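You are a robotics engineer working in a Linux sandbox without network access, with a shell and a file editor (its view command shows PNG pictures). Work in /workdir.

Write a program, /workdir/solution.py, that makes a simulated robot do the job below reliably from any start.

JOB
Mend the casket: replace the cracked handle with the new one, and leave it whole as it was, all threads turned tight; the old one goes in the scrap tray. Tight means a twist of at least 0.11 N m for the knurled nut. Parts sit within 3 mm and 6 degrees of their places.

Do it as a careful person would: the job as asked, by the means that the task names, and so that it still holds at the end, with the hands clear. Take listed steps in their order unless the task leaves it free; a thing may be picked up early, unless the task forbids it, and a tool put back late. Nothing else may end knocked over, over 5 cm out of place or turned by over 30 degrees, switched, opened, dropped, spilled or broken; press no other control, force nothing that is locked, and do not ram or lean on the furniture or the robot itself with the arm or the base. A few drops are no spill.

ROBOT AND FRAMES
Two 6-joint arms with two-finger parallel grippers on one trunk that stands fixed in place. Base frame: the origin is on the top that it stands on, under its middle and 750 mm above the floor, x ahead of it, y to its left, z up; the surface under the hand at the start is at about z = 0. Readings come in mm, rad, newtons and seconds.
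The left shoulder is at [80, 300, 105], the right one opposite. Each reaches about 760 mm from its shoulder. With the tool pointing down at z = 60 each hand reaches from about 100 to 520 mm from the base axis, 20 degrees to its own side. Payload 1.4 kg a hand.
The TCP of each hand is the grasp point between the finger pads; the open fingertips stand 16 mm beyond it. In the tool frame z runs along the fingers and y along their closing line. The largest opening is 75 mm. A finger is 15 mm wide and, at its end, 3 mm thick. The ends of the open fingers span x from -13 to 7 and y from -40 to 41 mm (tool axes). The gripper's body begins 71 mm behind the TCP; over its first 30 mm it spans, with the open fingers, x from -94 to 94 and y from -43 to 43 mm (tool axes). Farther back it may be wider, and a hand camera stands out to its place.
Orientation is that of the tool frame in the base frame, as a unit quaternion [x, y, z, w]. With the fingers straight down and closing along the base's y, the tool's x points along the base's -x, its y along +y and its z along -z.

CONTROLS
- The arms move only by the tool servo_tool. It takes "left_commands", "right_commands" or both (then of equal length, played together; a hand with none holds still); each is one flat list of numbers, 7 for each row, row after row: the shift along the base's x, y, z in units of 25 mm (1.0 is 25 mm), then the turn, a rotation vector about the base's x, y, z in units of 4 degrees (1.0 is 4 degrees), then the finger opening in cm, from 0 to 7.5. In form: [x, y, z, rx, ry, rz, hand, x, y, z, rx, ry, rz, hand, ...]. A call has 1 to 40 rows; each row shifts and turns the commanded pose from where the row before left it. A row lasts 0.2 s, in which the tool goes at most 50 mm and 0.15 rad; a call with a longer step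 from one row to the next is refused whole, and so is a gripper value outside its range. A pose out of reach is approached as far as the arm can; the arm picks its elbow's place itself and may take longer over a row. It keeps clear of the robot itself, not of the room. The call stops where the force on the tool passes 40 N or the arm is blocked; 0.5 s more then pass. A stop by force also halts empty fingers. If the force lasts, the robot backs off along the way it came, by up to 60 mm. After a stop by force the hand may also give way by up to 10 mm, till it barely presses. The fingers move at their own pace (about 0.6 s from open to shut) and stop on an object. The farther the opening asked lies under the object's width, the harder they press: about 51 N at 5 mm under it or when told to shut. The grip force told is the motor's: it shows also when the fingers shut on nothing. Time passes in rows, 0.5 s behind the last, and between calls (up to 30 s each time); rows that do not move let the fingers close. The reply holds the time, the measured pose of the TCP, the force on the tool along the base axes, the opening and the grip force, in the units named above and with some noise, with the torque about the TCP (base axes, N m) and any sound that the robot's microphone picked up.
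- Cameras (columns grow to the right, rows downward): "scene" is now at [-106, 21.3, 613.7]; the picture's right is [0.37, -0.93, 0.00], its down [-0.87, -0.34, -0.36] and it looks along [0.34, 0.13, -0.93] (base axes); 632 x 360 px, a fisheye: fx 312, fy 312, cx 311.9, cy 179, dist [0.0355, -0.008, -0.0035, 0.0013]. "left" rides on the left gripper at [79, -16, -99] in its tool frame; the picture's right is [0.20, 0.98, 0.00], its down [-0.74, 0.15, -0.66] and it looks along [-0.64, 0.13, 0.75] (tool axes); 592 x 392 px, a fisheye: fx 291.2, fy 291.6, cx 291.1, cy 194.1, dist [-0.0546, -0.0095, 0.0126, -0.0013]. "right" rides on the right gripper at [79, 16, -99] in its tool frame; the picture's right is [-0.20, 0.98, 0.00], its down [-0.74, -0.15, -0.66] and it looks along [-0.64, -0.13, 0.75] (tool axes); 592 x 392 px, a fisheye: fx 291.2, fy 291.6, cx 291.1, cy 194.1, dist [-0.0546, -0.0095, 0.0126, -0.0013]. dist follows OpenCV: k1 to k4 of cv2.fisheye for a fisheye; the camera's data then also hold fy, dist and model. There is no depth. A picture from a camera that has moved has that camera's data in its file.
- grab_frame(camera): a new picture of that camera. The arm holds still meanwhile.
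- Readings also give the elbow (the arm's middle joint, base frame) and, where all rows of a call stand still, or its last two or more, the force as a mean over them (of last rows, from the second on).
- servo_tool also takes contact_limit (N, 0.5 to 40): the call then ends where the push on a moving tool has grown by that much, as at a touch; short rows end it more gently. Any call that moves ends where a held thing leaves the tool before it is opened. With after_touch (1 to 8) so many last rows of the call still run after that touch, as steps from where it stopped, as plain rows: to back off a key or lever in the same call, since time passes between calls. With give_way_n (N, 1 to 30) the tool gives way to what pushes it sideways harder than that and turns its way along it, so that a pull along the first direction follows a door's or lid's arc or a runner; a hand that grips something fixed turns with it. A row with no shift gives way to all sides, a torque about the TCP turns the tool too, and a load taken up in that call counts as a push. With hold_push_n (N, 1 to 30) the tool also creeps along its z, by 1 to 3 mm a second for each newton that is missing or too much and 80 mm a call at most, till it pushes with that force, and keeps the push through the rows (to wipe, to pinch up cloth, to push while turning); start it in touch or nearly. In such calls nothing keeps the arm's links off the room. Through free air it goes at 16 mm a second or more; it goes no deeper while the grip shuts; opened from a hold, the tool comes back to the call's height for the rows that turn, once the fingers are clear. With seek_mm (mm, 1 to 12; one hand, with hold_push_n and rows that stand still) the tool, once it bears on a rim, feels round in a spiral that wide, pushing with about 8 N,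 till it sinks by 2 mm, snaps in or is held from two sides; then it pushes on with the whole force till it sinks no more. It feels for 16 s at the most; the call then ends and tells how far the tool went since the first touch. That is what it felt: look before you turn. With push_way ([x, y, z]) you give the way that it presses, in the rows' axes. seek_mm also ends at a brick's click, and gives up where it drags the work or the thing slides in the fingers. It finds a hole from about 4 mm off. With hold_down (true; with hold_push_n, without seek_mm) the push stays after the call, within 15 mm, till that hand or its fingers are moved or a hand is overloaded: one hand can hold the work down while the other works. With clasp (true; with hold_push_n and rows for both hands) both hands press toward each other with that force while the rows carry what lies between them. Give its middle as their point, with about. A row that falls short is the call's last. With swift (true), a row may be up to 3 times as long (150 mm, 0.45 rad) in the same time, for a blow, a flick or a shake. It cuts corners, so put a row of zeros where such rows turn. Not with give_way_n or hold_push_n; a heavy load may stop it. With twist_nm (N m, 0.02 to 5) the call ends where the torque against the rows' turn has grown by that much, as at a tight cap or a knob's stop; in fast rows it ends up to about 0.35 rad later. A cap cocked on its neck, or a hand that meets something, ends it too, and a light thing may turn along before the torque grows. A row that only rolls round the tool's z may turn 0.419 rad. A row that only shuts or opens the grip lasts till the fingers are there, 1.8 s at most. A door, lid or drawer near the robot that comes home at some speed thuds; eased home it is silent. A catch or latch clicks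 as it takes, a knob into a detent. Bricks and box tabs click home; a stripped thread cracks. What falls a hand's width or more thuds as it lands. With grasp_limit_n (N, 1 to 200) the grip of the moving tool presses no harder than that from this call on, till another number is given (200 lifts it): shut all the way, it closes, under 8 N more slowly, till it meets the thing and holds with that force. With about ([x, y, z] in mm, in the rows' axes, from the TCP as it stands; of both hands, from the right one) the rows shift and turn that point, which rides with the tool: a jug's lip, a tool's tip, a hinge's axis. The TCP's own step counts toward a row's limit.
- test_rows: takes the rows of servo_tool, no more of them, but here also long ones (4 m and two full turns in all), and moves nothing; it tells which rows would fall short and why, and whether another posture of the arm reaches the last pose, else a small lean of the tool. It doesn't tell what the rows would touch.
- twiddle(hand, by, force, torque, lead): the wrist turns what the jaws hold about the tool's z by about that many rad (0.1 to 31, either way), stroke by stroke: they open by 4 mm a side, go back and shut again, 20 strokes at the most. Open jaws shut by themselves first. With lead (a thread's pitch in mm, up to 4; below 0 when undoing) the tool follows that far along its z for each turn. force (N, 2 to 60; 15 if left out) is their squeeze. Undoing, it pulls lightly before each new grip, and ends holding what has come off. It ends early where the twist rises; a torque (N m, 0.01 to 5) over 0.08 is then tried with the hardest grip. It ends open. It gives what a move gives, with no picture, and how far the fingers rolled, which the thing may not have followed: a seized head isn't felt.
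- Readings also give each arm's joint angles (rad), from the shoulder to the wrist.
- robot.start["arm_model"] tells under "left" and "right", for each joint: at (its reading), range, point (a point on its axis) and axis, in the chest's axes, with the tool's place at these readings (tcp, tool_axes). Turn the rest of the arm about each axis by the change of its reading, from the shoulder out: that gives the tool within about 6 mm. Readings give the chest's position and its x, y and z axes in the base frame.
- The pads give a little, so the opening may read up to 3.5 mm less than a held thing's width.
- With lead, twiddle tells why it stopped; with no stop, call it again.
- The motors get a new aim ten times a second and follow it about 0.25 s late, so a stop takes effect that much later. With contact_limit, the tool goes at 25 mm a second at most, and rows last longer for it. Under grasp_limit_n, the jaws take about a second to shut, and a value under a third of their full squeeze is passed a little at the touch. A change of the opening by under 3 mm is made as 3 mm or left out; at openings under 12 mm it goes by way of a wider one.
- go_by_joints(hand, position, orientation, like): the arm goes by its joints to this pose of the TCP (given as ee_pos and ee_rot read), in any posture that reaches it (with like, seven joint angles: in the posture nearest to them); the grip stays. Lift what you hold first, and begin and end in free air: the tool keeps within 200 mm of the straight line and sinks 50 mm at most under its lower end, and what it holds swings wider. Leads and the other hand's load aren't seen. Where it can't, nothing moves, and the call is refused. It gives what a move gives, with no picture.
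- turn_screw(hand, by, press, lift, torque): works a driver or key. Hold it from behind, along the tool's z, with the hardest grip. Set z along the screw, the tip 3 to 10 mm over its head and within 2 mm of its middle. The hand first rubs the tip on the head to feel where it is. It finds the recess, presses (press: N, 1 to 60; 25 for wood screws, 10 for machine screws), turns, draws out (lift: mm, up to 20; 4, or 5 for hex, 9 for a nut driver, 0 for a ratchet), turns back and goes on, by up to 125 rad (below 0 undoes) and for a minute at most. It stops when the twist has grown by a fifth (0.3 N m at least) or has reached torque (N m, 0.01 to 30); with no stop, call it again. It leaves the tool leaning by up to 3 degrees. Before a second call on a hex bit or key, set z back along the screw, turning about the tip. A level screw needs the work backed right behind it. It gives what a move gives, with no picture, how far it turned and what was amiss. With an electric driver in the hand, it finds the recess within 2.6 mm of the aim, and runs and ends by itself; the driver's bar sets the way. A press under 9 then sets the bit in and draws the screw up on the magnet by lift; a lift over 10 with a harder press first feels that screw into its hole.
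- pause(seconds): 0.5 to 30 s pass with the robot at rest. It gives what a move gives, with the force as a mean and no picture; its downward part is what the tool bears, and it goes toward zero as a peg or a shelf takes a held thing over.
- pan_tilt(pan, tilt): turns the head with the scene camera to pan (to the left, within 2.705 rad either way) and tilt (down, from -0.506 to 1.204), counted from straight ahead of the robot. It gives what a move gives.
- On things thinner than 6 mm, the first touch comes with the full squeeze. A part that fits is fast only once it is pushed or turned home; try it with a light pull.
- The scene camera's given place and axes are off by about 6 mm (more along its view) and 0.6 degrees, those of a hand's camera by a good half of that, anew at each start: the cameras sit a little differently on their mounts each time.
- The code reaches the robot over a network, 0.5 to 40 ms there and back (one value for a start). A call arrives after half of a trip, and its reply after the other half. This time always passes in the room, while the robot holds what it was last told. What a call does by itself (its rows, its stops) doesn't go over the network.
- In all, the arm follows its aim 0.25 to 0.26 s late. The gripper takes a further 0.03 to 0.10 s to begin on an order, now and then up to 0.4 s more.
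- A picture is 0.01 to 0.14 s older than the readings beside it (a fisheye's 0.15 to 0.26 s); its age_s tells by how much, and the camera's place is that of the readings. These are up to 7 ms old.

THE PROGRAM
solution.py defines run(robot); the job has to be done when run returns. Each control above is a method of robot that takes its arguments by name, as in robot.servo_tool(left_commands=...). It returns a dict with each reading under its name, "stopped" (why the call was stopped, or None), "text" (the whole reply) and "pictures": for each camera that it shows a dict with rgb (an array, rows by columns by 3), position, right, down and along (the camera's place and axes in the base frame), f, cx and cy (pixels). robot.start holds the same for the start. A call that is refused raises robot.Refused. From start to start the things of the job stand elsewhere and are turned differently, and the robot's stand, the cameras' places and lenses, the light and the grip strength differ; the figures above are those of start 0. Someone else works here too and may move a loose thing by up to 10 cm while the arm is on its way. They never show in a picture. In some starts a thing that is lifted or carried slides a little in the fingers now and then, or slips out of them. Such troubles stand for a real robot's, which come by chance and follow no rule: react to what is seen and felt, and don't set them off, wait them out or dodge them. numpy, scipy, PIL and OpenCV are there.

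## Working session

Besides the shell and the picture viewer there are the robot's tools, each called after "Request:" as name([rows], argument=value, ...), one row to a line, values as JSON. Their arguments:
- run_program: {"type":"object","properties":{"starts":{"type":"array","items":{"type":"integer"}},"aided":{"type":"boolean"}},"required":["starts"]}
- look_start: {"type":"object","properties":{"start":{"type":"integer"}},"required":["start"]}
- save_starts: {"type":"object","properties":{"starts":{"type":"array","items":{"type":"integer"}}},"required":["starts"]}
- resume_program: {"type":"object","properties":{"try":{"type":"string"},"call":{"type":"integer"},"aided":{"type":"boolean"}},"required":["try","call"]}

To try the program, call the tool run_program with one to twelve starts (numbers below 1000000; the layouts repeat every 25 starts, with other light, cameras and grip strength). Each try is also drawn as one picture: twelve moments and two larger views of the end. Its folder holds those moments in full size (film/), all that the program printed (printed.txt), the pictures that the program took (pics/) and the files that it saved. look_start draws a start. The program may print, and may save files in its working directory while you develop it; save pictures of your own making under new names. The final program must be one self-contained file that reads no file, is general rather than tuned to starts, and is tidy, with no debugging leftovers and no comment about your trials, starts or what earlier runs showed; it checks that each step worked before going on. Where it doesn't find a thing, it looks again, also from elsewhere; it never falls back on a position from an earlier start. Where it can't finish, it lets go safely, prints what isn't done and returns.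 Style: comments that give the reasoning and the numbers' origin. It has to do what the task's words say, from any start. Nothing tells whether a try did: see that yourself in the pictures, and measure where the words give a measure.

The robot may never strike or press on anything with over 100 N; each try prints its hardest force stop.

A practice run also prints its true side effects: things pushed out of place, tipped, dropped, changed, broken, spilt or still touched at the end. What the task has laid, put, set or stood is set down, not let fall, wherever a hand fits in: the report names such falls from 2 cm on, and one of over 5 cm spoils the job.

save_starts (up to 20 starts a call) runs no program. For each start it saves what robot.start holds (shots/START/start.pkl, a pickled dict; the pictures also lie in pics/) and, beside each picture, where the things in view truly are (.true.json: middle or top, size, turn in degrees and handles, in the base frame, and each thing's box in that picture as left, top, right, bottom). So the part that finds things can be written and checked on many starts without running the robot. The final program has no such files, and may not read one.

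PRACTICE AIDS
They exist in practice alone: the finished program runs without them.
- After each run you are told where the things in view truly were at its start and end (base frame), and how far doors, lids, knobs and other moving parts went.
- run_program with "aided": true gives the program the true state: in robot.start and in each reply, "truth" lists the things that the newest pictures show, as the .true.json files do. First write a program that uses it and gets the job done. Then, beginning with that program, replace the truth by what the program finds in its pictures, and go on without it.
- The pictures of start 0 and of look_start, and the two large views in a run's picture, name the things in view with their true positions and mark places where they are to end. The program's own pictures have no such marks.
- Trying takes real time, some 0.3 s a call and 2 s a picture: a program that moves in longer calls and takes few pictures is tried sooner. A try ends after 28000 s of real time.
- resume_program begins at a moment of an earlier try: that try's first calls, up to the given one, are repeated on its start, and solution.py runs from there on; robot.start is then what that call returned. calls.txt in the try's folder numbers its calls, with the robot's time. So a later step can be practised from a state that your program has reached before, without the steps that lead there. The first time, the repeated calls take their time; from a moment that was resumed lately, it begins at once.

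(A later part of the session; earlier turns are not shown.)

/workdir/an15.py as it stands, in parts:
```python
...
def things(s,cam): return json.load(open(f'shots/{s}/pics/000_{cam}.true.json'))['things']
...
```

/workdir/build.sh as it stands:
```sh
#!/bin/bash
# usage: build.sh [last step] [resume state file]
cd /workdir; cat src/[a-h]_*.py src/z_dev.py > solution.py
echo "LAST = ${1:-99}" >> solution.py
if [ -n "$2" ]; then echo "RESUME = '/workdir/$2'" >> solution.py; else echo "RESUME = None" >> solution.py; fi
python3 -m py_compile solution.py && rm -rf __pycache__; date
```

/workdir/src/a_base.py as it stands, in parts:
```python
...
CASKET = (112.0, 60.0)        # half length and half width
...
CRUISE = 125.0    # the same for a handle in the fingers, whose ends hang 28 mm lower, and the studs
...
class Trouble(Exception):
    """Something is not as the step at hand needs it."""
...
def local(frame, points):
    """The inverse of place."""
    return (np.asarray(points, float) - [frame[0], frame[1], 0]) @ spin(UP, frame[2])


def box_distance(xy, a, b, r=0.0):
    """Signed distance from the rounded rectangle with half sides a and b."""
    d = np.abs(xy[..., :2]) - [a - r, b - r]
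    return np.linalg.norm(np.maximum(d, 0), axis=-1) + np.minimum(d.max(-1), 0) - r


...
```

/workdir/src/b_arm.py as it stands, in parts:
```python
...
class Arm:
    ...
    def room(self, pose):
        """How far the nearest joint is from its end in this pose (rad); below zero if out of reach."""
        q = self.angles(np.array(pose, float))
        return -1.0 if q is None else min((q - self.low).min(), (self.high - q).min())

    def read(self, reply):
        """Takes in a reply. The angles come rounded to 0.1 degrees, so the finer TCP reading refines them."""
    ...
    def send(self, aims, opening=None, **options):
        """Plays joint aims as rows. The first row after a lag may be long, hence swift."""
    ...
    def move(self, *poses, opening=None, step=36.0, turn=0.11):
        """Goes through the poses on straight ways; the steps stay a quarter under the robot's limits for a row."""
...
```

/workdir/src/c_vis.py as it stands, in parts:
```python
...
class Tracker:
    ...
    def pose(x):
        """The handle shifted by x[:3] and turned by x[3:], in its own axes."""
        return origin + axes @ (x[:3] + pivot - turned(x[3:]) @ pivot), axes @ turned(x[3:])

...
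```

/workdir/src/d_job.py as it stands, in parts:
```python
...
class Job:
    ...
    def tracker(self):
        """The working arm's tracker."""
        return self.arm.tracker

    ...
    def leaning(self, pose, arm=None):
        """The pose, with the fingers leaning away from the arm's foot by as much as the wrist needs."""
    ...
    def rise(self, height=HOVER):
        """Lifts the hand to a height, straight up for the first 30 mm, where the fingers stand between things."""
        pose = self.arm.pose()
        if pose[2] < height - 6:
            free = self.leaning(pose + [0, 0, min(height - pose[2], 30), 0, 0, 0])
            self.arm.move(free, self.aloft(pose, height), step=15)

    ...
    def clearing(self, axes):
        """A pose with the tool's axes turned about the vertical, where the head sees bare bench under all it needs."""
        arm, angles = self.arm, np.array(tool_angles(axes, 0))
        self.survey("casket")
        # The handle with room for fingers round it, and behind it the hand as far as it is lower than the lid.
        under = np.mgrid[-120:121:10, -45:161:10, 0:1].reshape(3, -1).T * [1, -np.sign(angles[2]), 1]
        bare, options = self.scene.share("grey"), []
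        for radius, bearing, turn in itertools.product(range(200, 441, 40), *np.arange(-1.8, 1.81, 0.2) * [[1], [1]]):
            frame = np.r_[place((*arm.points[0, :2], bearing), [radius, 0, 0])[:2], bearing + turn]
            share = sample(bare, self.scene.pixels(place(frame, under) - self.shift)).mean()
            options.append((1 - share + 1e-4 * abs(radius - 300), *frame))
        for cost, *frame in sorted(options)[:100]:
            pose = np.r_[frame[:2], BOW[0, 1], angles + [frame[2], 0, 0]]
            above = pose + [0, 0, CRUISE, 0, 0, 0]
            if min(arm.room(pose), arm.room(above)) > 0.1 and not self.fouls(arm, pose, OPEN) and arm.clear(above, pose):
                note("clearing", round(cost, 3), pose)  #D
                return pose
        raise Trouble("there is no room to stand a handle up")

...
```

View /workdir/pics/m1.png

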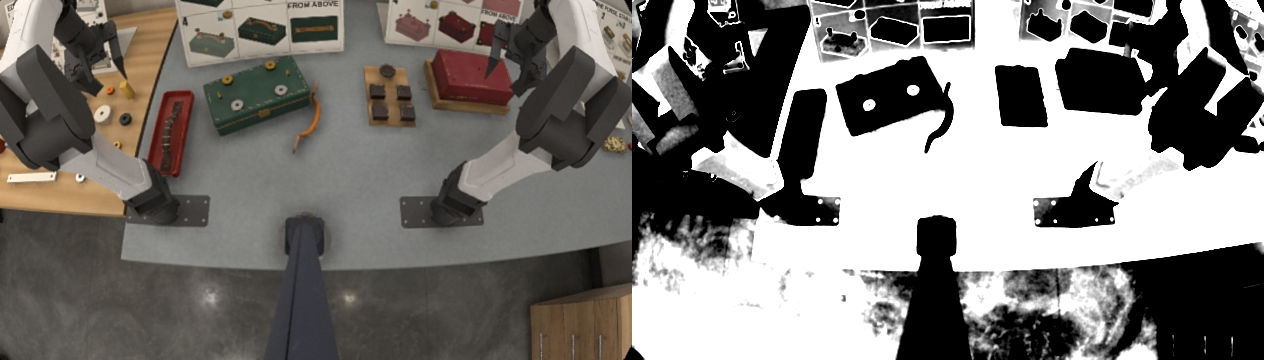

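```bash
cd /workdir && python3 - <<'EOF'
s=open('src/d_job.py').read()
old="for radius, bearing, turn in itertools.product(range(200, 441, 40), *np.arange(-1.8, 1.81, 0.2) * [[1], [1]]):"
assert old in s
s=s.replace(old,"turns = np.arange(-1.4, 1.41, 0.2)\n        for radius, bearing, turn in itertools.product(range(200, 441, 40), turns, turns):")
open('src/d_job.py','w').write(s)
EOF
cat > old/h_fault2.py <<'EOF'
TRIES = 6
SALT = 1
def hurl(job, rng, thing, a, b, mode):
    """Carries the held handle along a -> b to a place of that kind and lets it fall there."""
    arm, cask = job.arm, job.tracker.casket
    line = np.linspace(np.r_[a[:2], 0], np.r_[b[:2], 0], 80)
    if mode == 'tray': p = line[-1] + np.r_[rng.normal(size=2) * 25, 0]
    else:
        want = {'bench': rng.uniform(30, 70), 'edge': rng.uniform(-12, 18), 'lid': rng.uniform(-60, -25)}[mode]
        p = line[np.abs(box_distance(local(cask, line), *CASKET) - want).argmin()]
    job.rise(CRUISE); pose = arm.pose()
    for _ in range(50):
        goal = np.r_[p[:2], 122, pose[3] + rng.normal() * 0.4, rng.normal() * 0.15 + 0.1, rng.choice([-1, 1]) * rng.uniform(*{'edge': (0, 0.6)}.get(mode, (0.55, 0.9)))]
        if arm.room(goal) > 0.06: break
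    else: goal = job.leaning(np.r_[p[:2], 122, pose[3:]])
    arm.move(goal)
    print('FAULT', thing, mode, local(cask, goal[:3]).round(), goal[3:])
    arm.send([arm.aim], 70); arm.send([arm.aim] * 4); arm.move(job.leaning(arm.pose() + [0, 0, 25, 0, 0, 0])); arm.send([arm.aim], 0)
    raise Trouble('thrown')
def inject(job):
    c = [t for t in job.robot.start['truth'] if t['name'] == 'green casket'][0]['centre']
    rng = np.random.default_rng(int(c[0] * 7 + c[1] * 1000 + SALT) % 2 ** 31); count = collections.Counter()
    tray, check = job.reach_tray, job.check_handle
    def reach_tray(yaw):
        count['old'] += 1
        if count['old'] <= 1: hurl(job, rng, 'old', job.tracker.casket, job.things['tray'], rng.choice(['bench', 'edge', 'edge', 'lid', 'tray']))
        return tray(yaw)
    def check_handle(afresh=False):
        check(afresh)
        if sys._getframe(1).f_code.co_name == 'take_new':
            count['new'] += 1
            if count['new'] <= 2: hurl(job, rng, 'new', job.things['free place'], job.tracker.casket, rng.choice(['bench', 'edge', 'edge', 'lid']))
    job.reach_tray, job.check_handle = reach_tray, check_handle
EOF
cp old/h_fault2.py src/; ./build.sh 6; rm src/h_fault2.py
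```

```text
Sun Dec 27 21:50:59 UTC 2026
```

Request:
run_program(starts=[400,401,402,403,404,407,409,412,416,419], aided=true)

```text
start 400: the program crashed; ended at 1049 s after 744 calls; force stops 0; side effects: none; picture: runs/035_start400/film.png
truly, at the start (base frame, mm): green casket middle [201.0, 122.0, 42.0], turned -92.0 degrees; new handle middle [387.0, 112.0, 18.0], turned 56.0 degrees; knurled nut middle [205.0, 202.0, 81.0], turned -92.0 degrees; knurled nut middle [199.0, 42.0, 81.0], turned -92.0 degrees; cracked handle middle [202.0, 122.0, 79.0], turned -92.0 degrees; scrap tray top [245.0, 367.0, 4.0], turned -90.0 degrees; red box bag middle [395.0, -380.0, 56.0], turned -90.0 degrees; corner guard middle [352.0, -188.0, 21.0], turned 180.0 degrees; leather rosette middle [417.0, -155.0, 27.0], turned -90.0 degrees; corner guard middle [292.0, -188.0, 21.0], turned 180.0 degrees; peg board middle [357.0, -155.0, 15.0], turned -90.0 degrees; scrap tray middle [245.0, 367.0, 13.0], turned -90.0 degrees; corner guard middle [352.0, -122.0, 21.0], turned 90.0 degrees; corner guard middle [292.0, -122.0, 21.0], turned 90.0 degrees; beeswax stick middle [370.0, 520.0, 28.0], turned -82.0 degrees; leaflet middle [639.0, -380.0, 133.0], turned -90.0 degrees
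truly, at the end (base frame, mm): green casket middle [201.0, 122.0, 42.0], turned -92.0 degrees; new handle middle [334.0, 106.0, 11.0], turned 93.0 degrees; handle collar middle [246.0, 169.0, 66.0], turned -94.0 degrees; handle collar middle [240.0, 70.0, 66.0], turned -93.0 degrees; knurled nut middle [165.0, 174.0, 69.0], turned -95.0 degrees; knurled nut middle [163.0, 74.0, 69.0], turned -98.0 degrees; cracked handle middle [236.0, 368.0, 22.0], turned -179.0 degrees; scrap tray top [245.0, 366.0, 4.0], turned -90.0 degrees; red box bag middle [395.0, -380.0, 56.0], turned -90.0 degrees; corner guard middle [352.0, -122.0, 21.0], turned 90.0 degrees; corner guard middle [292.0, -122.0, 21.0], turned 90.0 degrees; corner guard middle [292.0, -188.0, 21.0], turned 180.0 degrees; corner guard middle [352.0, -188.0, 21.0], turned 180.0 degrees; leaflet middle [615.0, 107.0, 133.0], turned -89.0 degrees; peg board middle [357.0, -155.0, 15.0], turned -90.0 degrees; leather rosette middle [417.0, -155.0, 27.0], turned -90.0 degrees
Traceback (most recent call last):
  File "solution.py", line 2015, in run
    pickle.dump(robot.log, open('log.pkl', 'wb'))
    ~~~~~~~~~~~^^^^^^^^^^^^^^^^^^^^^^^^^^^^^^^^^^
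_pickle.PicklingError: Can't pickle <class '<run_path>.View'>: import of module '<run_path>' failed

start 401: the program crashed; ended at 967 s after 737 calls; force stops 0; side effects: none; picture: runs/035_start401/film.png
truly, at the start (base frame, mm): green casket middle [379.0, 109.0, 42.0], turned -70.0 degrees; new handle middle [386.0, -76.0, 18.0], turned -173.0 degrees; handle collar middle [352.0, 184.0, 71.0], turned -70.0 degrees; handle collar middle [408.0, 34.0, 71.0], turned -70.0 degrees; knurled nut middle [352.0, 184.0, 81.0], turned -70.0 degrees; knurled nut middle [408.0, 34.0, 81.0], turned -70.0 degrees; cracked handle middle [380.0, 109.0, 79.0], turned -70.0 degrees; scrap tray top [245.0, 317.0, 4.0], turned -90.0 degrees; corner guard middle [352.0, -238.0, 21.0], turned 180.0 degrees; leather rosette middle [417.0, -205.0, 27.0], turned -90.0 degrees; peg board middle [357.0, -205.0, 15.0], turned -90.0 degrees; corner guard middle [292.0, -238.0, 21.0], turned 180.0 degrees; red box bag middle [395.0, -430.0, 56.0], turned -90.0 degrees; corner guard middle [352.0, -172.0, 21.0], turned 90.0 degrees; scrap tray middle [245.0, 317.0, 13.0], turned -90.0 degrees; corner guard middle [292.0, -172.0, 21.0], turned 90.0 degrees
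truly, at the end (base frame, mm): green casket middle [373.0, 100.0, 42.0], turned -74.0 degrees; new handle middle [412.0, 65.0, 72.0], turned 167.0 degrees; handle collar middle [323.0, 134.0, 66.0], turned -68.0 degrees; handle collar middle [361.0, 48.0, 66.0], turned -60.0 degrees; knurled nut middle [396.0, 151.0, 69.0], turned -76.0 degrees; cracked handle middle [247.0, 317.0, 22.0], turned 1.0 degrees; scrap tray top [245.0, 317.0, 4.0], turned -90.0 degrees; red box bag middle [395.0, -430.0, 56.0], turned -90.0 degrees; corner guard middle [292.0, -238.0, 21.0], turned 180.0 degrees; corner guard middle [352.0, -238.0, 21.0], turned 180.0 degrees; leaflet middle [629.0, 157.0, 133.0], turned -89.0 degrees; corner guard middle [352.0, -172.0, 21.0], turned 90.0 degrees; peg board middle [357.0, -205.0, 15.0], turned -90.0 degrees; corner guard middle [292.0, -172.0, 21.0], turned 90.0 degrees; leather rosette middle [417.0, -205.0, 27.0], turned -90.0 degrees; scrap tray middle [245.0, 317.0, 13.0], turned -90.0 degrees
Traceback (most recent call last):
  File "solution.py", line 2015, in run
    pickle.dump(robot.log, open('log.pkl', 'wb'))
    ~~~~~~~~~~~^^^^^^^^^^^^^^^^^^^^^^^^^^^^^^^^^^
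_pickle.PicklingError: Can't pickle <class '<run_path>.View'>: import of module '<run_path>' failed

start 402: the program crashed; ended at 902 s after 661 calls; force stops 0; side effects: none; picture: runs/035_start402/film.png
truly, at the start (base frame, mm): green casket middle [312.0, 130.0, 42.0], turned -62.0 degrees; new handle middle [289.0, -91.0, 18.0], turned 166.0 degrees; handle collar middle [277.0, 201.0, 71.0], turned -62.0 degrees; handle collar middle [351.0, 60.0, 71.0], turned -62.0 degrees; knurled nut middle [277.0, 201.0, 81.0], turned -62.0 degrees; knurled nut middle [351.0, 60.0, 81.0], turned -62.0 degrees; cracked handle middle [314.0, 131.0, 79.0], turned -62.0 degrees; scrap tray top [245.0, 317.0, 4.0], turned -90.0 degrees; corner guard middle [352.0, -238.0, 21.0], turned 180.0 degrees; leather rosette middle [417.0, -205.0, 27.0], turned -90.0 degrees; peg board middle [357.0, -205.0, 15.0], turned -90.0 degrees; corner guard middle [292.0, -238.0, 21.0], turned 180.0 degrees; red box bag middle [395.0, -430.0, 56.0], turned -90.0 degrees; corner guard middle [352.0, -172.0, 21.0], turned 90.0 degrees; scrap tray middle [245.0, 317.0, 13.0], turned -90.0 degrees; corner guard middle [292.0, -172.0, 21.0], turned 90.0 degrees
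truly, at the end (base frame, mm): green casket middle [311.0, 131.0, 42.0], turned -62.0 degrees; new handle middle [322.0, -52.0, 11.0], turned 160.0 degrees; handle collar middle [256.0, 157.0, 66.0], turned -60.0 degrees; handle collar middle [301.0, 69.0, 66.0], turned -62.0 degrees; knurled nut middle [322.0, 193.0, 69.0], turned -76.0 degrees; knurled nut middle [366.0, 106.0, 69.0], turned -76.0 degrees; cracked handle middle [246.0, 315.0, 22.0], turned 0.0 degrees; red box bag middle [395.0, -430.0, 56.0], turned -90.0 degrees; corner guard middle [352.0, -173.0, 21.0], turned 88.0 degrees; corner guard middle [292.0, -172.0, 21.0], turned 90.0 degrees; peg board middle [357.0, -205.0, 15.0], turned -90.0 degrees; leather rosette middle [417.0, -205.0, 27.0], turned -90.0 degrees; corner guard middle [352.0, -238.0, 21.0], turned 180.0 degrees; corner guard middle [292.0, -238.0, 21.0], turned 180.0 degrees; leaflet middle [558.0, 98.0, 133.0], turned -86.0 degrees; leaflet middle [639.0, -430.0, 133.0], turned -90.0 degrees
Traceback (most recent call last):
  File "solution.py", line 2015, in run
    pickle.dump(robot.log, open('log.pkl', 'wb'))
    ~~~~~~~~~~~^^^^^^^^^^^^^^^^^^^^^^^^^^^^^^^^^^
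_pickle.PicklingError: Can't pickle <class '<run_path>.View'>: import of module '<run_path>' failed

start 403: the program crashed; ended at 414 s after 276 calls; force stops 0; side effects: case handle old was dropped, not set down; picture: runs/035_start403/film.png
truly, at the start (base frame, mm): green casket middle [164.0, 38.0, 42.0], turned -115.0 degrees; new handle middle [381.0, 48.0, 18.0], turned 144.0 degrees; knurled nut middle [199.0, 110.0, 81.0], turned -115.0 degrees; knurled nut middle [132.0, -35.0, 81.0], turned -115.0 degrees; cracked handle middle [166.0, 37.0, 79.0], turned -115.0 degrees; scrap tray top [245.0, 267.0, 4.0], turned -90.0 degrees; leather rosette middle [417.0, -255.0, 27.0], turned -90.0 degrees; corner guard middle [352.0, -288.0, 21.0], turned 180.0 degrees; peg board middle [357.0, -255.0, 15.0], turned -90.0 degrees; corner guard middle [352.0, -222.0, 21.0], turned 90.0 degrees; corner guard middle [292.0, -288.0, 21.0], turned 180.0 degrees; beeswax stick middle [370.0, 420.0, 28.0], turned -82.0 degrees; corner guard middle [292.0, -222.0, 21.0], turned 90.0 degrees; scrap tray middle [245.0, 267.0, 13.0], turned -90.0 degrees; black spindle nut middle [290.0, 410.0, 8.0], turned -90.0 degrees; red box bag middle [395.0, -480.0, 56.0], turned -90.0 degrees
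truly, at the end (base frame, mm): green casket middle [164.0, 39.0, 42.0], turned -114.0 degrees; new handle middle [381.0, 48.0, 18.0], turned 144.0 degrees; handle collar middle [221.0, 68.0, 66.0], turned -114.0 degrees; handle collar middle [181.0, -23.0, 66.0], turned -115.0 degrees; knurled nut middle [150.0, 101.0, 69.0], turned -116.0 degrees; knurled nut middle [111.0, 7.0, 69.0], turned -122.0 degrees; cracked handle middle [145.0, 245.0, 33.0], turned -101.0 degrees; scrap tray top [245.0, 267.0, 4.0], turned -90.0 degrees; scrap tray middle [245.0, 267.0, 13.0], turned -90.0 degrees; red box bag middle [395.0, -480.0, 56.0], turned -90.0 degrees; corner guard middle [292.0, -288.0, 21.0], turned 180.0 degrees; corner guard middle [352.0, -288.0, 21.0], turned 180.0 degrees; brass spacer middle [215.0, 415.0, 6.0], turned -90.0 degrees; peg board middle [357.0, -255.0, 15.0], turned -90.0 degrees; corner guard middle [292.0, -222.0, 21.0], turned 90.0 degrees; steel collar middle [145.0, 440.0, 5.0], turned -90.0 degrees
Traceback (most recent call last):
  File "solution.py", line 2015, in run
    pickle.dump(robot.log, open('log.pkl', 'wb'))
    ~~~~~~~~~~~^^^^^^^^^^^^^^^^^^^^^^^^^^^^^^^^^^
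_pickle.PicklingError: Can't pickle <class '<run_path>.View'>: import of module '<run_path>' failed

start 404: the program crashed; ended at 702 s after 485 calls; force stops 0; side effects: none; picture: runs/035_start404/film.png
truly, at the start (base frame, mm): green casket middle [328.0, 132.0, 42.0], turned -65.0 degrees; new handle middle [299.0, -71.0, 18.0], turned 13.0 degrees; handle collar middle [296.0, 205.0, 71.0], turned -65.0 degrees; handle collar middle [363.0, 60.0, 71.0], turned -65.0 degrees; knurled nut middle [296.0, 205.0, 81.0], turned -65.0 degrees; knurled nut middle [363.0, 60.0, 81.0], turned -65.0 degrees; cracked handle middle [329.0, 132.0, 79.0], turned -65.0 degrees; scrap tray top [245.0, 317.0, 4.0], turned -90.0 degrees; corner guard middle [352.0, -238.0, 21.0], turned 180.0 degrees; leather rosette middle [417.0, -205.0, 27.0], turned -90.0 degrees; peg board middle [357.0, -205.0, 15.0], turned -90.0 degrees; corner guard middle [292.0, -238.0, 21.0], turned 180.0 degrees; red box bag middle [395.0, -430.0, 56.0], turned -90.0 degrees; corner guard middle [352.0, -172.0, 21.0], turned 90.0 degrees; scrap tray middle [245.0, 317.0, 13.0], turned -90.0 degrees; corner guard middle [292.0, -172.0, 21.0], turned 90.0 degrees
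truly, at the end (base frame, mm): green casket middle [325.0, 133.0, 42.0], turned -65.0 degrees; new handle middle [299.0, -71.0, 18.0], turned 13.0 degrees; handle collar middle [272.0, 163.0, 66.0], turned -67.0 degrees; handle collar middle [313.0, 72.0, 66.0], turned -64.0 degrees; knurled nut middle [339.0, 194.0, 69.0], turned -82.0 degrees; knurled nut middle [377.0, 103.0, 69.0], turned -73.0 degrees; cracked handle middle [169.0, -6.0, 11.0], turned -178.0 degrees; scrap tray top [246.0, 320.0, 4.0], turned -88.0 degrees; red box bag middle [395.0, -430.0, 56.0], turned -90.0 degrees; corner guard middle [292.0, -172.0, 21.0], turned 90.0 degrees; corner guard middle [352.0, -172.0, 21.0], turned 90.0 degrees; corner guard middle [292.0, -238.0, 21.0], turned 180.0 degrees; corner guard middle [352.0, -238.0, 21.0], turned 180.0 degrees; peg board middle [357.0, -205.0, 15.0], turned -90.0 degrees; leather rosette middle [417.0, -205.0, 27.0], turned -90.0 degrees; leaflet middle [639.0, -430.0, 133.0], turned -90.0 degrees
Traceback (most recent call last):
  File "solution.py", line 2015, in run
    pickle.dump(robot.log, open('log.pkl', 'wb'))
    ~~~~~~~~~~~^^^^^^^^^^^^^^^^^^^^^^^^^^^^^^^^^^
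_pickle.PicklingError: Can't pickle <class '<run_path>.View'>: import of module '<run_path>' failed

start 407: the program crashed; ended at 613 s after 537 calls; force stops 2, the hardest at 46 N; side effects: case handle old was dropped, not set down; picture: runs/035_start407/film.png
truly, at the start (base frame, mm): green casket middle [332.0, 116.0, 42.0], turned -84.0 degrees; new handle middle [154.0, 261.0, 18.0], turned -100.0 degrees; handle collar middle [325.0, 196.0, 71.0], turned -84.0 degrees; knurled nut middle [325.0, 196.0, 81.0], turned -84.0 degrees; knurled nut middle [342.0, 36.0, 81.0], turned -84.0 degrees; cracked handle middle [333.0, 116.0, 79.0], turned -84.0 degrees; scrap tray top [245.0, 417.0, 4.0], turned -90.0 degrees; red box bag middle [395.0, -330.0, 56.0], turned -90.0 degrees; corner guard middle [352.0, -138.0, 21.0], turned 180.0 degrees; leaflet middle [576.0, 199.0, 133.0], turned -79.0 degrees; corner guard middle [292.0, -138.0, 21.0], turned 180.0 degrees; leather rosette middle [417.0, -105.0, 27.0], turned -90.0 degrees; scrap tray middle [245.0, 417.0, 13.0], turned -90.0 degrees; peg board middle [357.0, -105.0, 15.0], turned -90.0 degrees; leaflet middle [639.0, -330.0, 133.0], turned -90.0 degrees; corner guard middle [352.0, -72.0, 21.0], turned 90.0 degrees
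truly, at the end (base frame, mm): green casket middle [331.0, 116.0, 42.0], turned -84.0 degrees; new handle middle [154.0, 261.0, 18.0], turned -100.0 degrees; handle collar middle [290.0, 162.0, 66.0], turned -83.0 degrees; handle collar middle [299.0, 63.0, 66.0], turned -84.0 degrees; knurled nut middle [364.0, 170.0, 69.0], turned -96.0 degrees; knurled nut middle [374.0, 72.0, 69.0], turned -105.0 degrees; cracked handle middle [333.0, 334.0, 18.0], turned -11.0 degrees; scrap tray top [245.0, 417.0, 4.0], turned -90.0 degrees; red box bag middle [395.0, -330.0, 56.0], turned -90.0 degrees; scrap tray middle [245.0, 417.0, 13.0], turned -90.0 degrees; corner guard middle [352.0, -130.0, 21.0], turned -179.0 degrees; black spindle nut middle [290.0, 560.0, 8.0], turned -90.0 degrees; corner guard middle [292.0, -131.0, 21.0], turned -179.0 degrees; beeswax stick middle [370.0, 570.0, 28.0], turned -82.0 degrees; peg board middle [356.0, -97.0, 15.0], turned -89.0 degrees; leather rosette middle [417.0, -96.0, 27.0], turned -90.0 degrees
Traceback (most recent call last):
  File "solution.py", line 2015, in run
    pickle.dump(robot.log, open('log.pkl', 'wb'))
    ~~~~~~~~~~~^^^^^^^^^^^^^^^^^^^^^^^^^^^^^^^^^^
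_pickle.PicklingError: Can't pickle <class '<run_path>.View'>: import of module '<run_path>' failed

start 409: the program crashed; ended at 832 s after 623 calls; force stops 0; side effects: none; picture: runs/035_start409/film.png
truly, at the start (base frame, mm): green casket middle [357.0, 20.0, 42.0], turned -91.0 degrees; new handle middle [169.0, 99.0, 18.0], turned 137.0 degrees; handle collar middle [360.0, 100.0, 71.0], turned -91.0 degrees; handle collar middle [357.0, -60.0, 71.0], turned -91.0 degrees; knurled nut middle [360.0, 100.0, 81.0], turned -91.0 degrees; knurled nut middle [357.0, -60.0, 81.0], turned -91.0 degrees; cracked handle middle [359.0, 20.0, 79.0], turned -91.0 degrees; scrap tray top [245.0, 317.0, 4.0], turned -90.0 degrees; corner guard middle [352.0, -238.0, 21.0], turned 180.0 degrees; leather rosette middle [417.0, -205.0, 27.0], turned -90.0 degrees; red box bag middle [395.0, -430.0, 56.0], turned -90.0 degrees; peg board middle [357.0, -205.0, 15.0], turned -90.0 degrees; corner guard middle [292.0, -238.0, 21.0], turned 180.0 degrees; corner guard middle [352.0, -172.0, 21.0], turned 90.0 degrees; scrap tray middle [245.0, 317.0, 13.0], turned -90.0 degrees; corner guard middle [292.0, -172.0, 21.0], turned 90.0 degrees
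truly, at the end (base frame, mm): green casket middle [355.0, 21.0, 42.0], turned -93.0 degrees; new handle middle [326.0, 0.0, 75.0], turned 140.0 degrees; handle collar middle [399.0, 69.0, 66.0], turned -92.0 degrees; handle collar middle [391.0, -31.0, 66.0], turned -94.0 degrees; knurled nut middle [322.0, 73.0, 69.0], turned -98.0 degrees; knurled nut middle [303.0, -37.0, 69.0], turned -138.0 degrees; cracked handle middle [244.0, 314.0, 22.0], turned -180.0 degrees; scrap tray top [245.0, 317.0, 4.0], turned -90.0 degrees; red box bag middle [395.0, -430.0, 56.0], turned -90.0 degrees; black spindle nut middle [290.0, 460.0, 8.0], turned -90.0 degrees; beeswax stick middle [370.0, 470.0, 28.0], turned -82.0 degrees; scrap tray middle [245.0, 317.0, 13.0], turned -90.0 degrees; brass spacer middle [215.0, 465.0, 6.0], turned -90.0 degrees; felt buff middle [310.0, 540.0, 9.0], turned -90.0 degrees; corner guard middle [292.0, -238.0, 21.0], turned 180.0 degrees; orange guide nut middle [390.0, 545.0, 8.0], turned -90.0 degrees
Traceback (most recent call last):
  File "solution.py", line 2015, in run
    pickle.dump(robot.log, open('log.pkl', 'wb'))
    ~~~~~~~~~~~^^^^^^^^^^^^^^^^^^^^^^^^^^^^^^^^^^
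_pickle.PicklingError: Can't pickle <class '<run_path>.View'>: import of module '<run_path>' failed

start 412: the program crashed; ended at 890 s after 627 calls; force stops 0; side effects: none; picture: runs/035_start412/film.png
truly, at the start (base frame, mm): green casket middle [330.0, 68.0, 42.0], turned -93.0 degrees; new handle middle [171.0, 141.0, 18.0], turned -125.0 degrees; handle collar middle [337.0, 148.0, 71.0], turned -93.0 degrees; knurled nut middle [337.0, 148.0, 81.0], turned -93.0 degrees; knurled nut middle [327.0, -12.0, 81.0], turned -93.0 degrees; cracked handle middle [332.0, 68.0, 79.0], turned -93.0 degrees; scrap tray top [245.0, 317.0, 4.0], turned -90.0 degrees; corner guard middle [352.0, -238.0, 21.0], turned 180.0 degrees; leather rosette middle [417.0, -205.0, 27.0], turned -90.0 degrees; peg board middle [357.0, -205.0, 15.0], turned -90.0 degrees; red box bag middle [395.0, -430.0, 56.0], turned -90.0 degrees; corner guard middle [292.0, -238.0, 21.0], turned 180.0 degrees; corner guard middle [352.0, -172.0, 21.0], turned 90.0 degrees; scrap tray middle [245.0, 317.0, 13.0], turned -90.0 degrees; corner guard middle [292.0, -172.0, 21.0], turned 90.0 degrees; beeswax stick middle [370.0, 470.0, 28.0], turned -82.0 degrees
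truly, at the end (base frame, mm): green casket middle [329.0, 69.0, 42.0], turned -93.0 degrees; new handle middle [190.0, 112.0, 11.0], turned -86.0 degrees; handle collar middle [372.0, 117.0, 66.0], turned -93.0 degrees; handle collar middle [367.0, 18.0, 66.0], turned -93.0 degrees; cracked handle middle [246.0, 319.0, 22.0], turned 1.0 degrees; scrap tray top [245.0, 317.0, 4.0], turned -90.0 degrees; red box bag middle [395.0, -430.0, 56.0], turned -90.0 degrees; corner guard middle [292.0, -238.0, 21.0], turned 180.0 degrees; corner guard middle [352.0, -238.0, 21.0], turned 180.0 degrees; scrap tray middle [245.0, 317.0, 13.0], turned -90.0 degrees; peg board middle [357.0, -205.0, 15.0], turned -90.0 degrees; corner guard middle [292.0, -172.0, 21.0], turned 90.0 degrees; leather rosette middle [417.0, -205.0, 27.0], turned -90.0 degrees; corner guard middle [352.0, -172.0, 21.0], turned 90.0 degrees; leaflet middle [639.0, -430.0, 133.0], turned -90.0 degrees; brass spacer middle [215.0, 465.0, 6.0], turned -90.0 degrees
Traceback (most recent call last):
  File "solution.py", line 2015, in run
    pickle.dump(robot.log, open('log.pkl', 'wb'))
    ~~~~~~~~~~~^^^^^^^^^^^^^^^^^^^^^^^^^^^^^^^^^^
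_pickle.PicklingError: Can't pickle <class '<run_path>.View'>: import of module '<run_path>' failed

start 416: the program crashed; ended at 561 s after 363 calls; force stops 0; side effects: case handle old was dropped, not set down; picture: runs/035_start416/film.png
truly, at the start (base frame, mm): green casket middle [372.0, 260.0, 42.0], turned -105.0 degrees; new handle middle [208.0, 19.0, 18.0], turned 19.0 degrees; handle collar middle [395.0, 336.0, 71.0], turned -105.0 degrees; handle collar middle [352.0, 182.0, 71.0], turned -105.0 degrees; knurled nut middle [395.0, 336.0, 81.0], turned -105.0 degrees; knurled nut middle [352.0, 182.0, 81.0], turned -105.0 degrees; cracked handle middle [374.0, 259.0, 79.0], turned -105.0 degrees; scrap tray top [200.0, 207.0, 4.0], turned -169.0 degrees; red box bag middle [395.0, -330.0, 56.0], turned -90.0 degrees; corner guard middle [352.0, -138.0, 21.0], turned 180.0 degrees; leaflet middle [592.0, 202.0, 133.0], turned -92.0 degrees; corner guard middle [292.0, -138.0, 21.0], turned 180.0 degrees; leather rosette middle [417.0, -105.0, 27.0], turned -90.0 degrees; peg board middle [357.0, -105.0, 15.0], turned -90.0 degrees; leaflet middle [639.0, -330.0, 133.0], turned -90.0 degrees; scrap tray middle [200.0, 207.0, 13.0], turned -169.0 degrees
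truly, at the end (base frame, mm): green casket middle [373.0, 260.0, 42.0], turned -106.0 degrees; new handle middle [208.0, 19.0, 18.0], turned 19.0 degrees; handle collar middle [425.0, 298.0, 66.0], turned -104.0 degrees; handle collar middle [397.0, 202.0, 66.0], turned -106.0 degrees; knurled nut middle [352.0, 319.0, 69.0], turned -121.0 degrees; knurled nut middle [326.0, 223.0, 69.0], turned -125.0 degrees; cracked handle middle [281.0, 192.0, 11.0], turned -88.0 degrees; scrap tray top [199.0, 207.0, 4.0], turned -169.0 degrees; scrap tray middle [199.0, 207.0, 13.0], turned -169.0 degrees; red box bag middle [395.0, -330.0, 56.0], turned -90.0 degrees; leaflet middle [592.0, 202.0, 133.0], turned -92.0 degrees; corner guard middle [292.0, -138.0, 21.0], turned 180.0 degrees; corner guard middle [352.0, -138.0, 21.0], turned 180.0 degrees; corner guard middle [292.0, -72.0, 21.0], turned 90.0 degrees; corner guard middle [352.0, -72.0, 21.0], turned 90.0 degrees; masking frame middle [355.0, -700.0, 16.0], turned 0.0 degrees
Traceback (most recent call last):
  File "solution.py", line 2015, in run
    pickle.dump(robot.log, open('log.pkl', 'wb'))
    ~~~~~~~~~~~^^^^^^^^^^^^^^^^^^^^^^^^^^^^^^^^^^
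_pickle.PicklingError: Can't pickle <class '<run_path>.View'>: import of module '<run_path>' failed

start 419: the program crashed; ended at 566 s after 364 calls; force stops 0; side effects: case handle old was dropped, not set down; picture: runs/035_start419/film.png
truly, at the start (base frame, mm): green casket middle [194.0, 108.0, 42.0], turned -78.0 degrees; new handle middle [382.0, -39.0, 18.0], turned -64.0 degrees; knurled nut middle [179.0, 187.0, 81.0], turned -78.0 degrees; knurled nut middle [212.0, 30.0, 81.0], turned -78.0 degrees; cracked handle middle [196.0, 108.0, 79.0], turned -78.0 degrees; scrap tray top [245.0, 317.0, 4.0], turned -90.0 degrees; corner guard middle [352.0, -238.0, 21.0], turned 180.0 degrees; leather rosette middle [417.0, -205.0, 27.0], turned -90.0 degrees; peg board middle [357.0, -205.0, 15.0], turned -90.0 degrees; red box bag middle [395.0, -430.0, 56.0], turned -90.0 degrees; corner guard middle [292.0, -238.0, 21.0], turned 180.0 degrees; corner guard middle [352.0, -172.0, 21.0], turned 90.0 degrees; scrap tray middle [245.0, 317.0, 13.0], turned -90.0 degrees; corner guard middle [292.0, -172.0, 21.0], turned 90.0 degrees; beeswax stick middle [370.0, 470.0, 28.0], turned -82.0 degrees; black spindle nut middle [290.0, 460.0, 8.0], turned -90.0 degrees
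truly, at the end (base frame, mm): green casket middle [194.0, 109.0, 42.0], turned -78.0 degrees; new handle middle [382.0, -39.0, 18.0], turned -64.0 degrees; handle collar middle [147.0, 150.0, 66.0], turned -76.0 degrees; handle collar middle [169.0, 54.0, 66.0], turned -77.0 degrees; knurled nut middle [221.0, 169.0, 69.0], turned -96.0 degrees; knurled nut middle [244.0, 69.0, 69.0], turned -99.0 degrees; cracked handle middle [274.0, 263.0, 30.0], turned -91.0 degrees; scrap tray top [245.0, 317.0, 4.0], turned -90.0 degrees; scrap tray middle [245.0, 317.0, 13.0], turned -90.0 degrees; red box bag middle [395.0, -430.0, 56.0], turned -90.0 degrees; black spindle nut middle [290.0, 460.0, 8.0], turned -90.0 degrees; brass spacer middle [215.0, 465.0, 6.0], turned -90.0 degrees; beeswax stick middle [370.0, 470.0, 28.0], turned -82.0 degrees; corner guard middle [292.0, -238.0, 21.0], turned 180.0 degrees; corner guard middle [352.0, -238.0, 21.0], turned 180.0 degrees; grooved burnisher middle [220.0, 545.0, 16.0], turned -90.0 degrees
Traceback (most recent call last):
  File "solution.py", line 2015, in run
    pickle.dump(robot.log, open('log.pkl', 'wb'))
    ~~~~~~~~~~~^^^^^^^^^^^^^^^^^^^^^^^^^^^^^^^^^^
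_pickle.PicklingError: Can't pickle <class '<run_path>.View'>: import of module '<run_path>' failed
```

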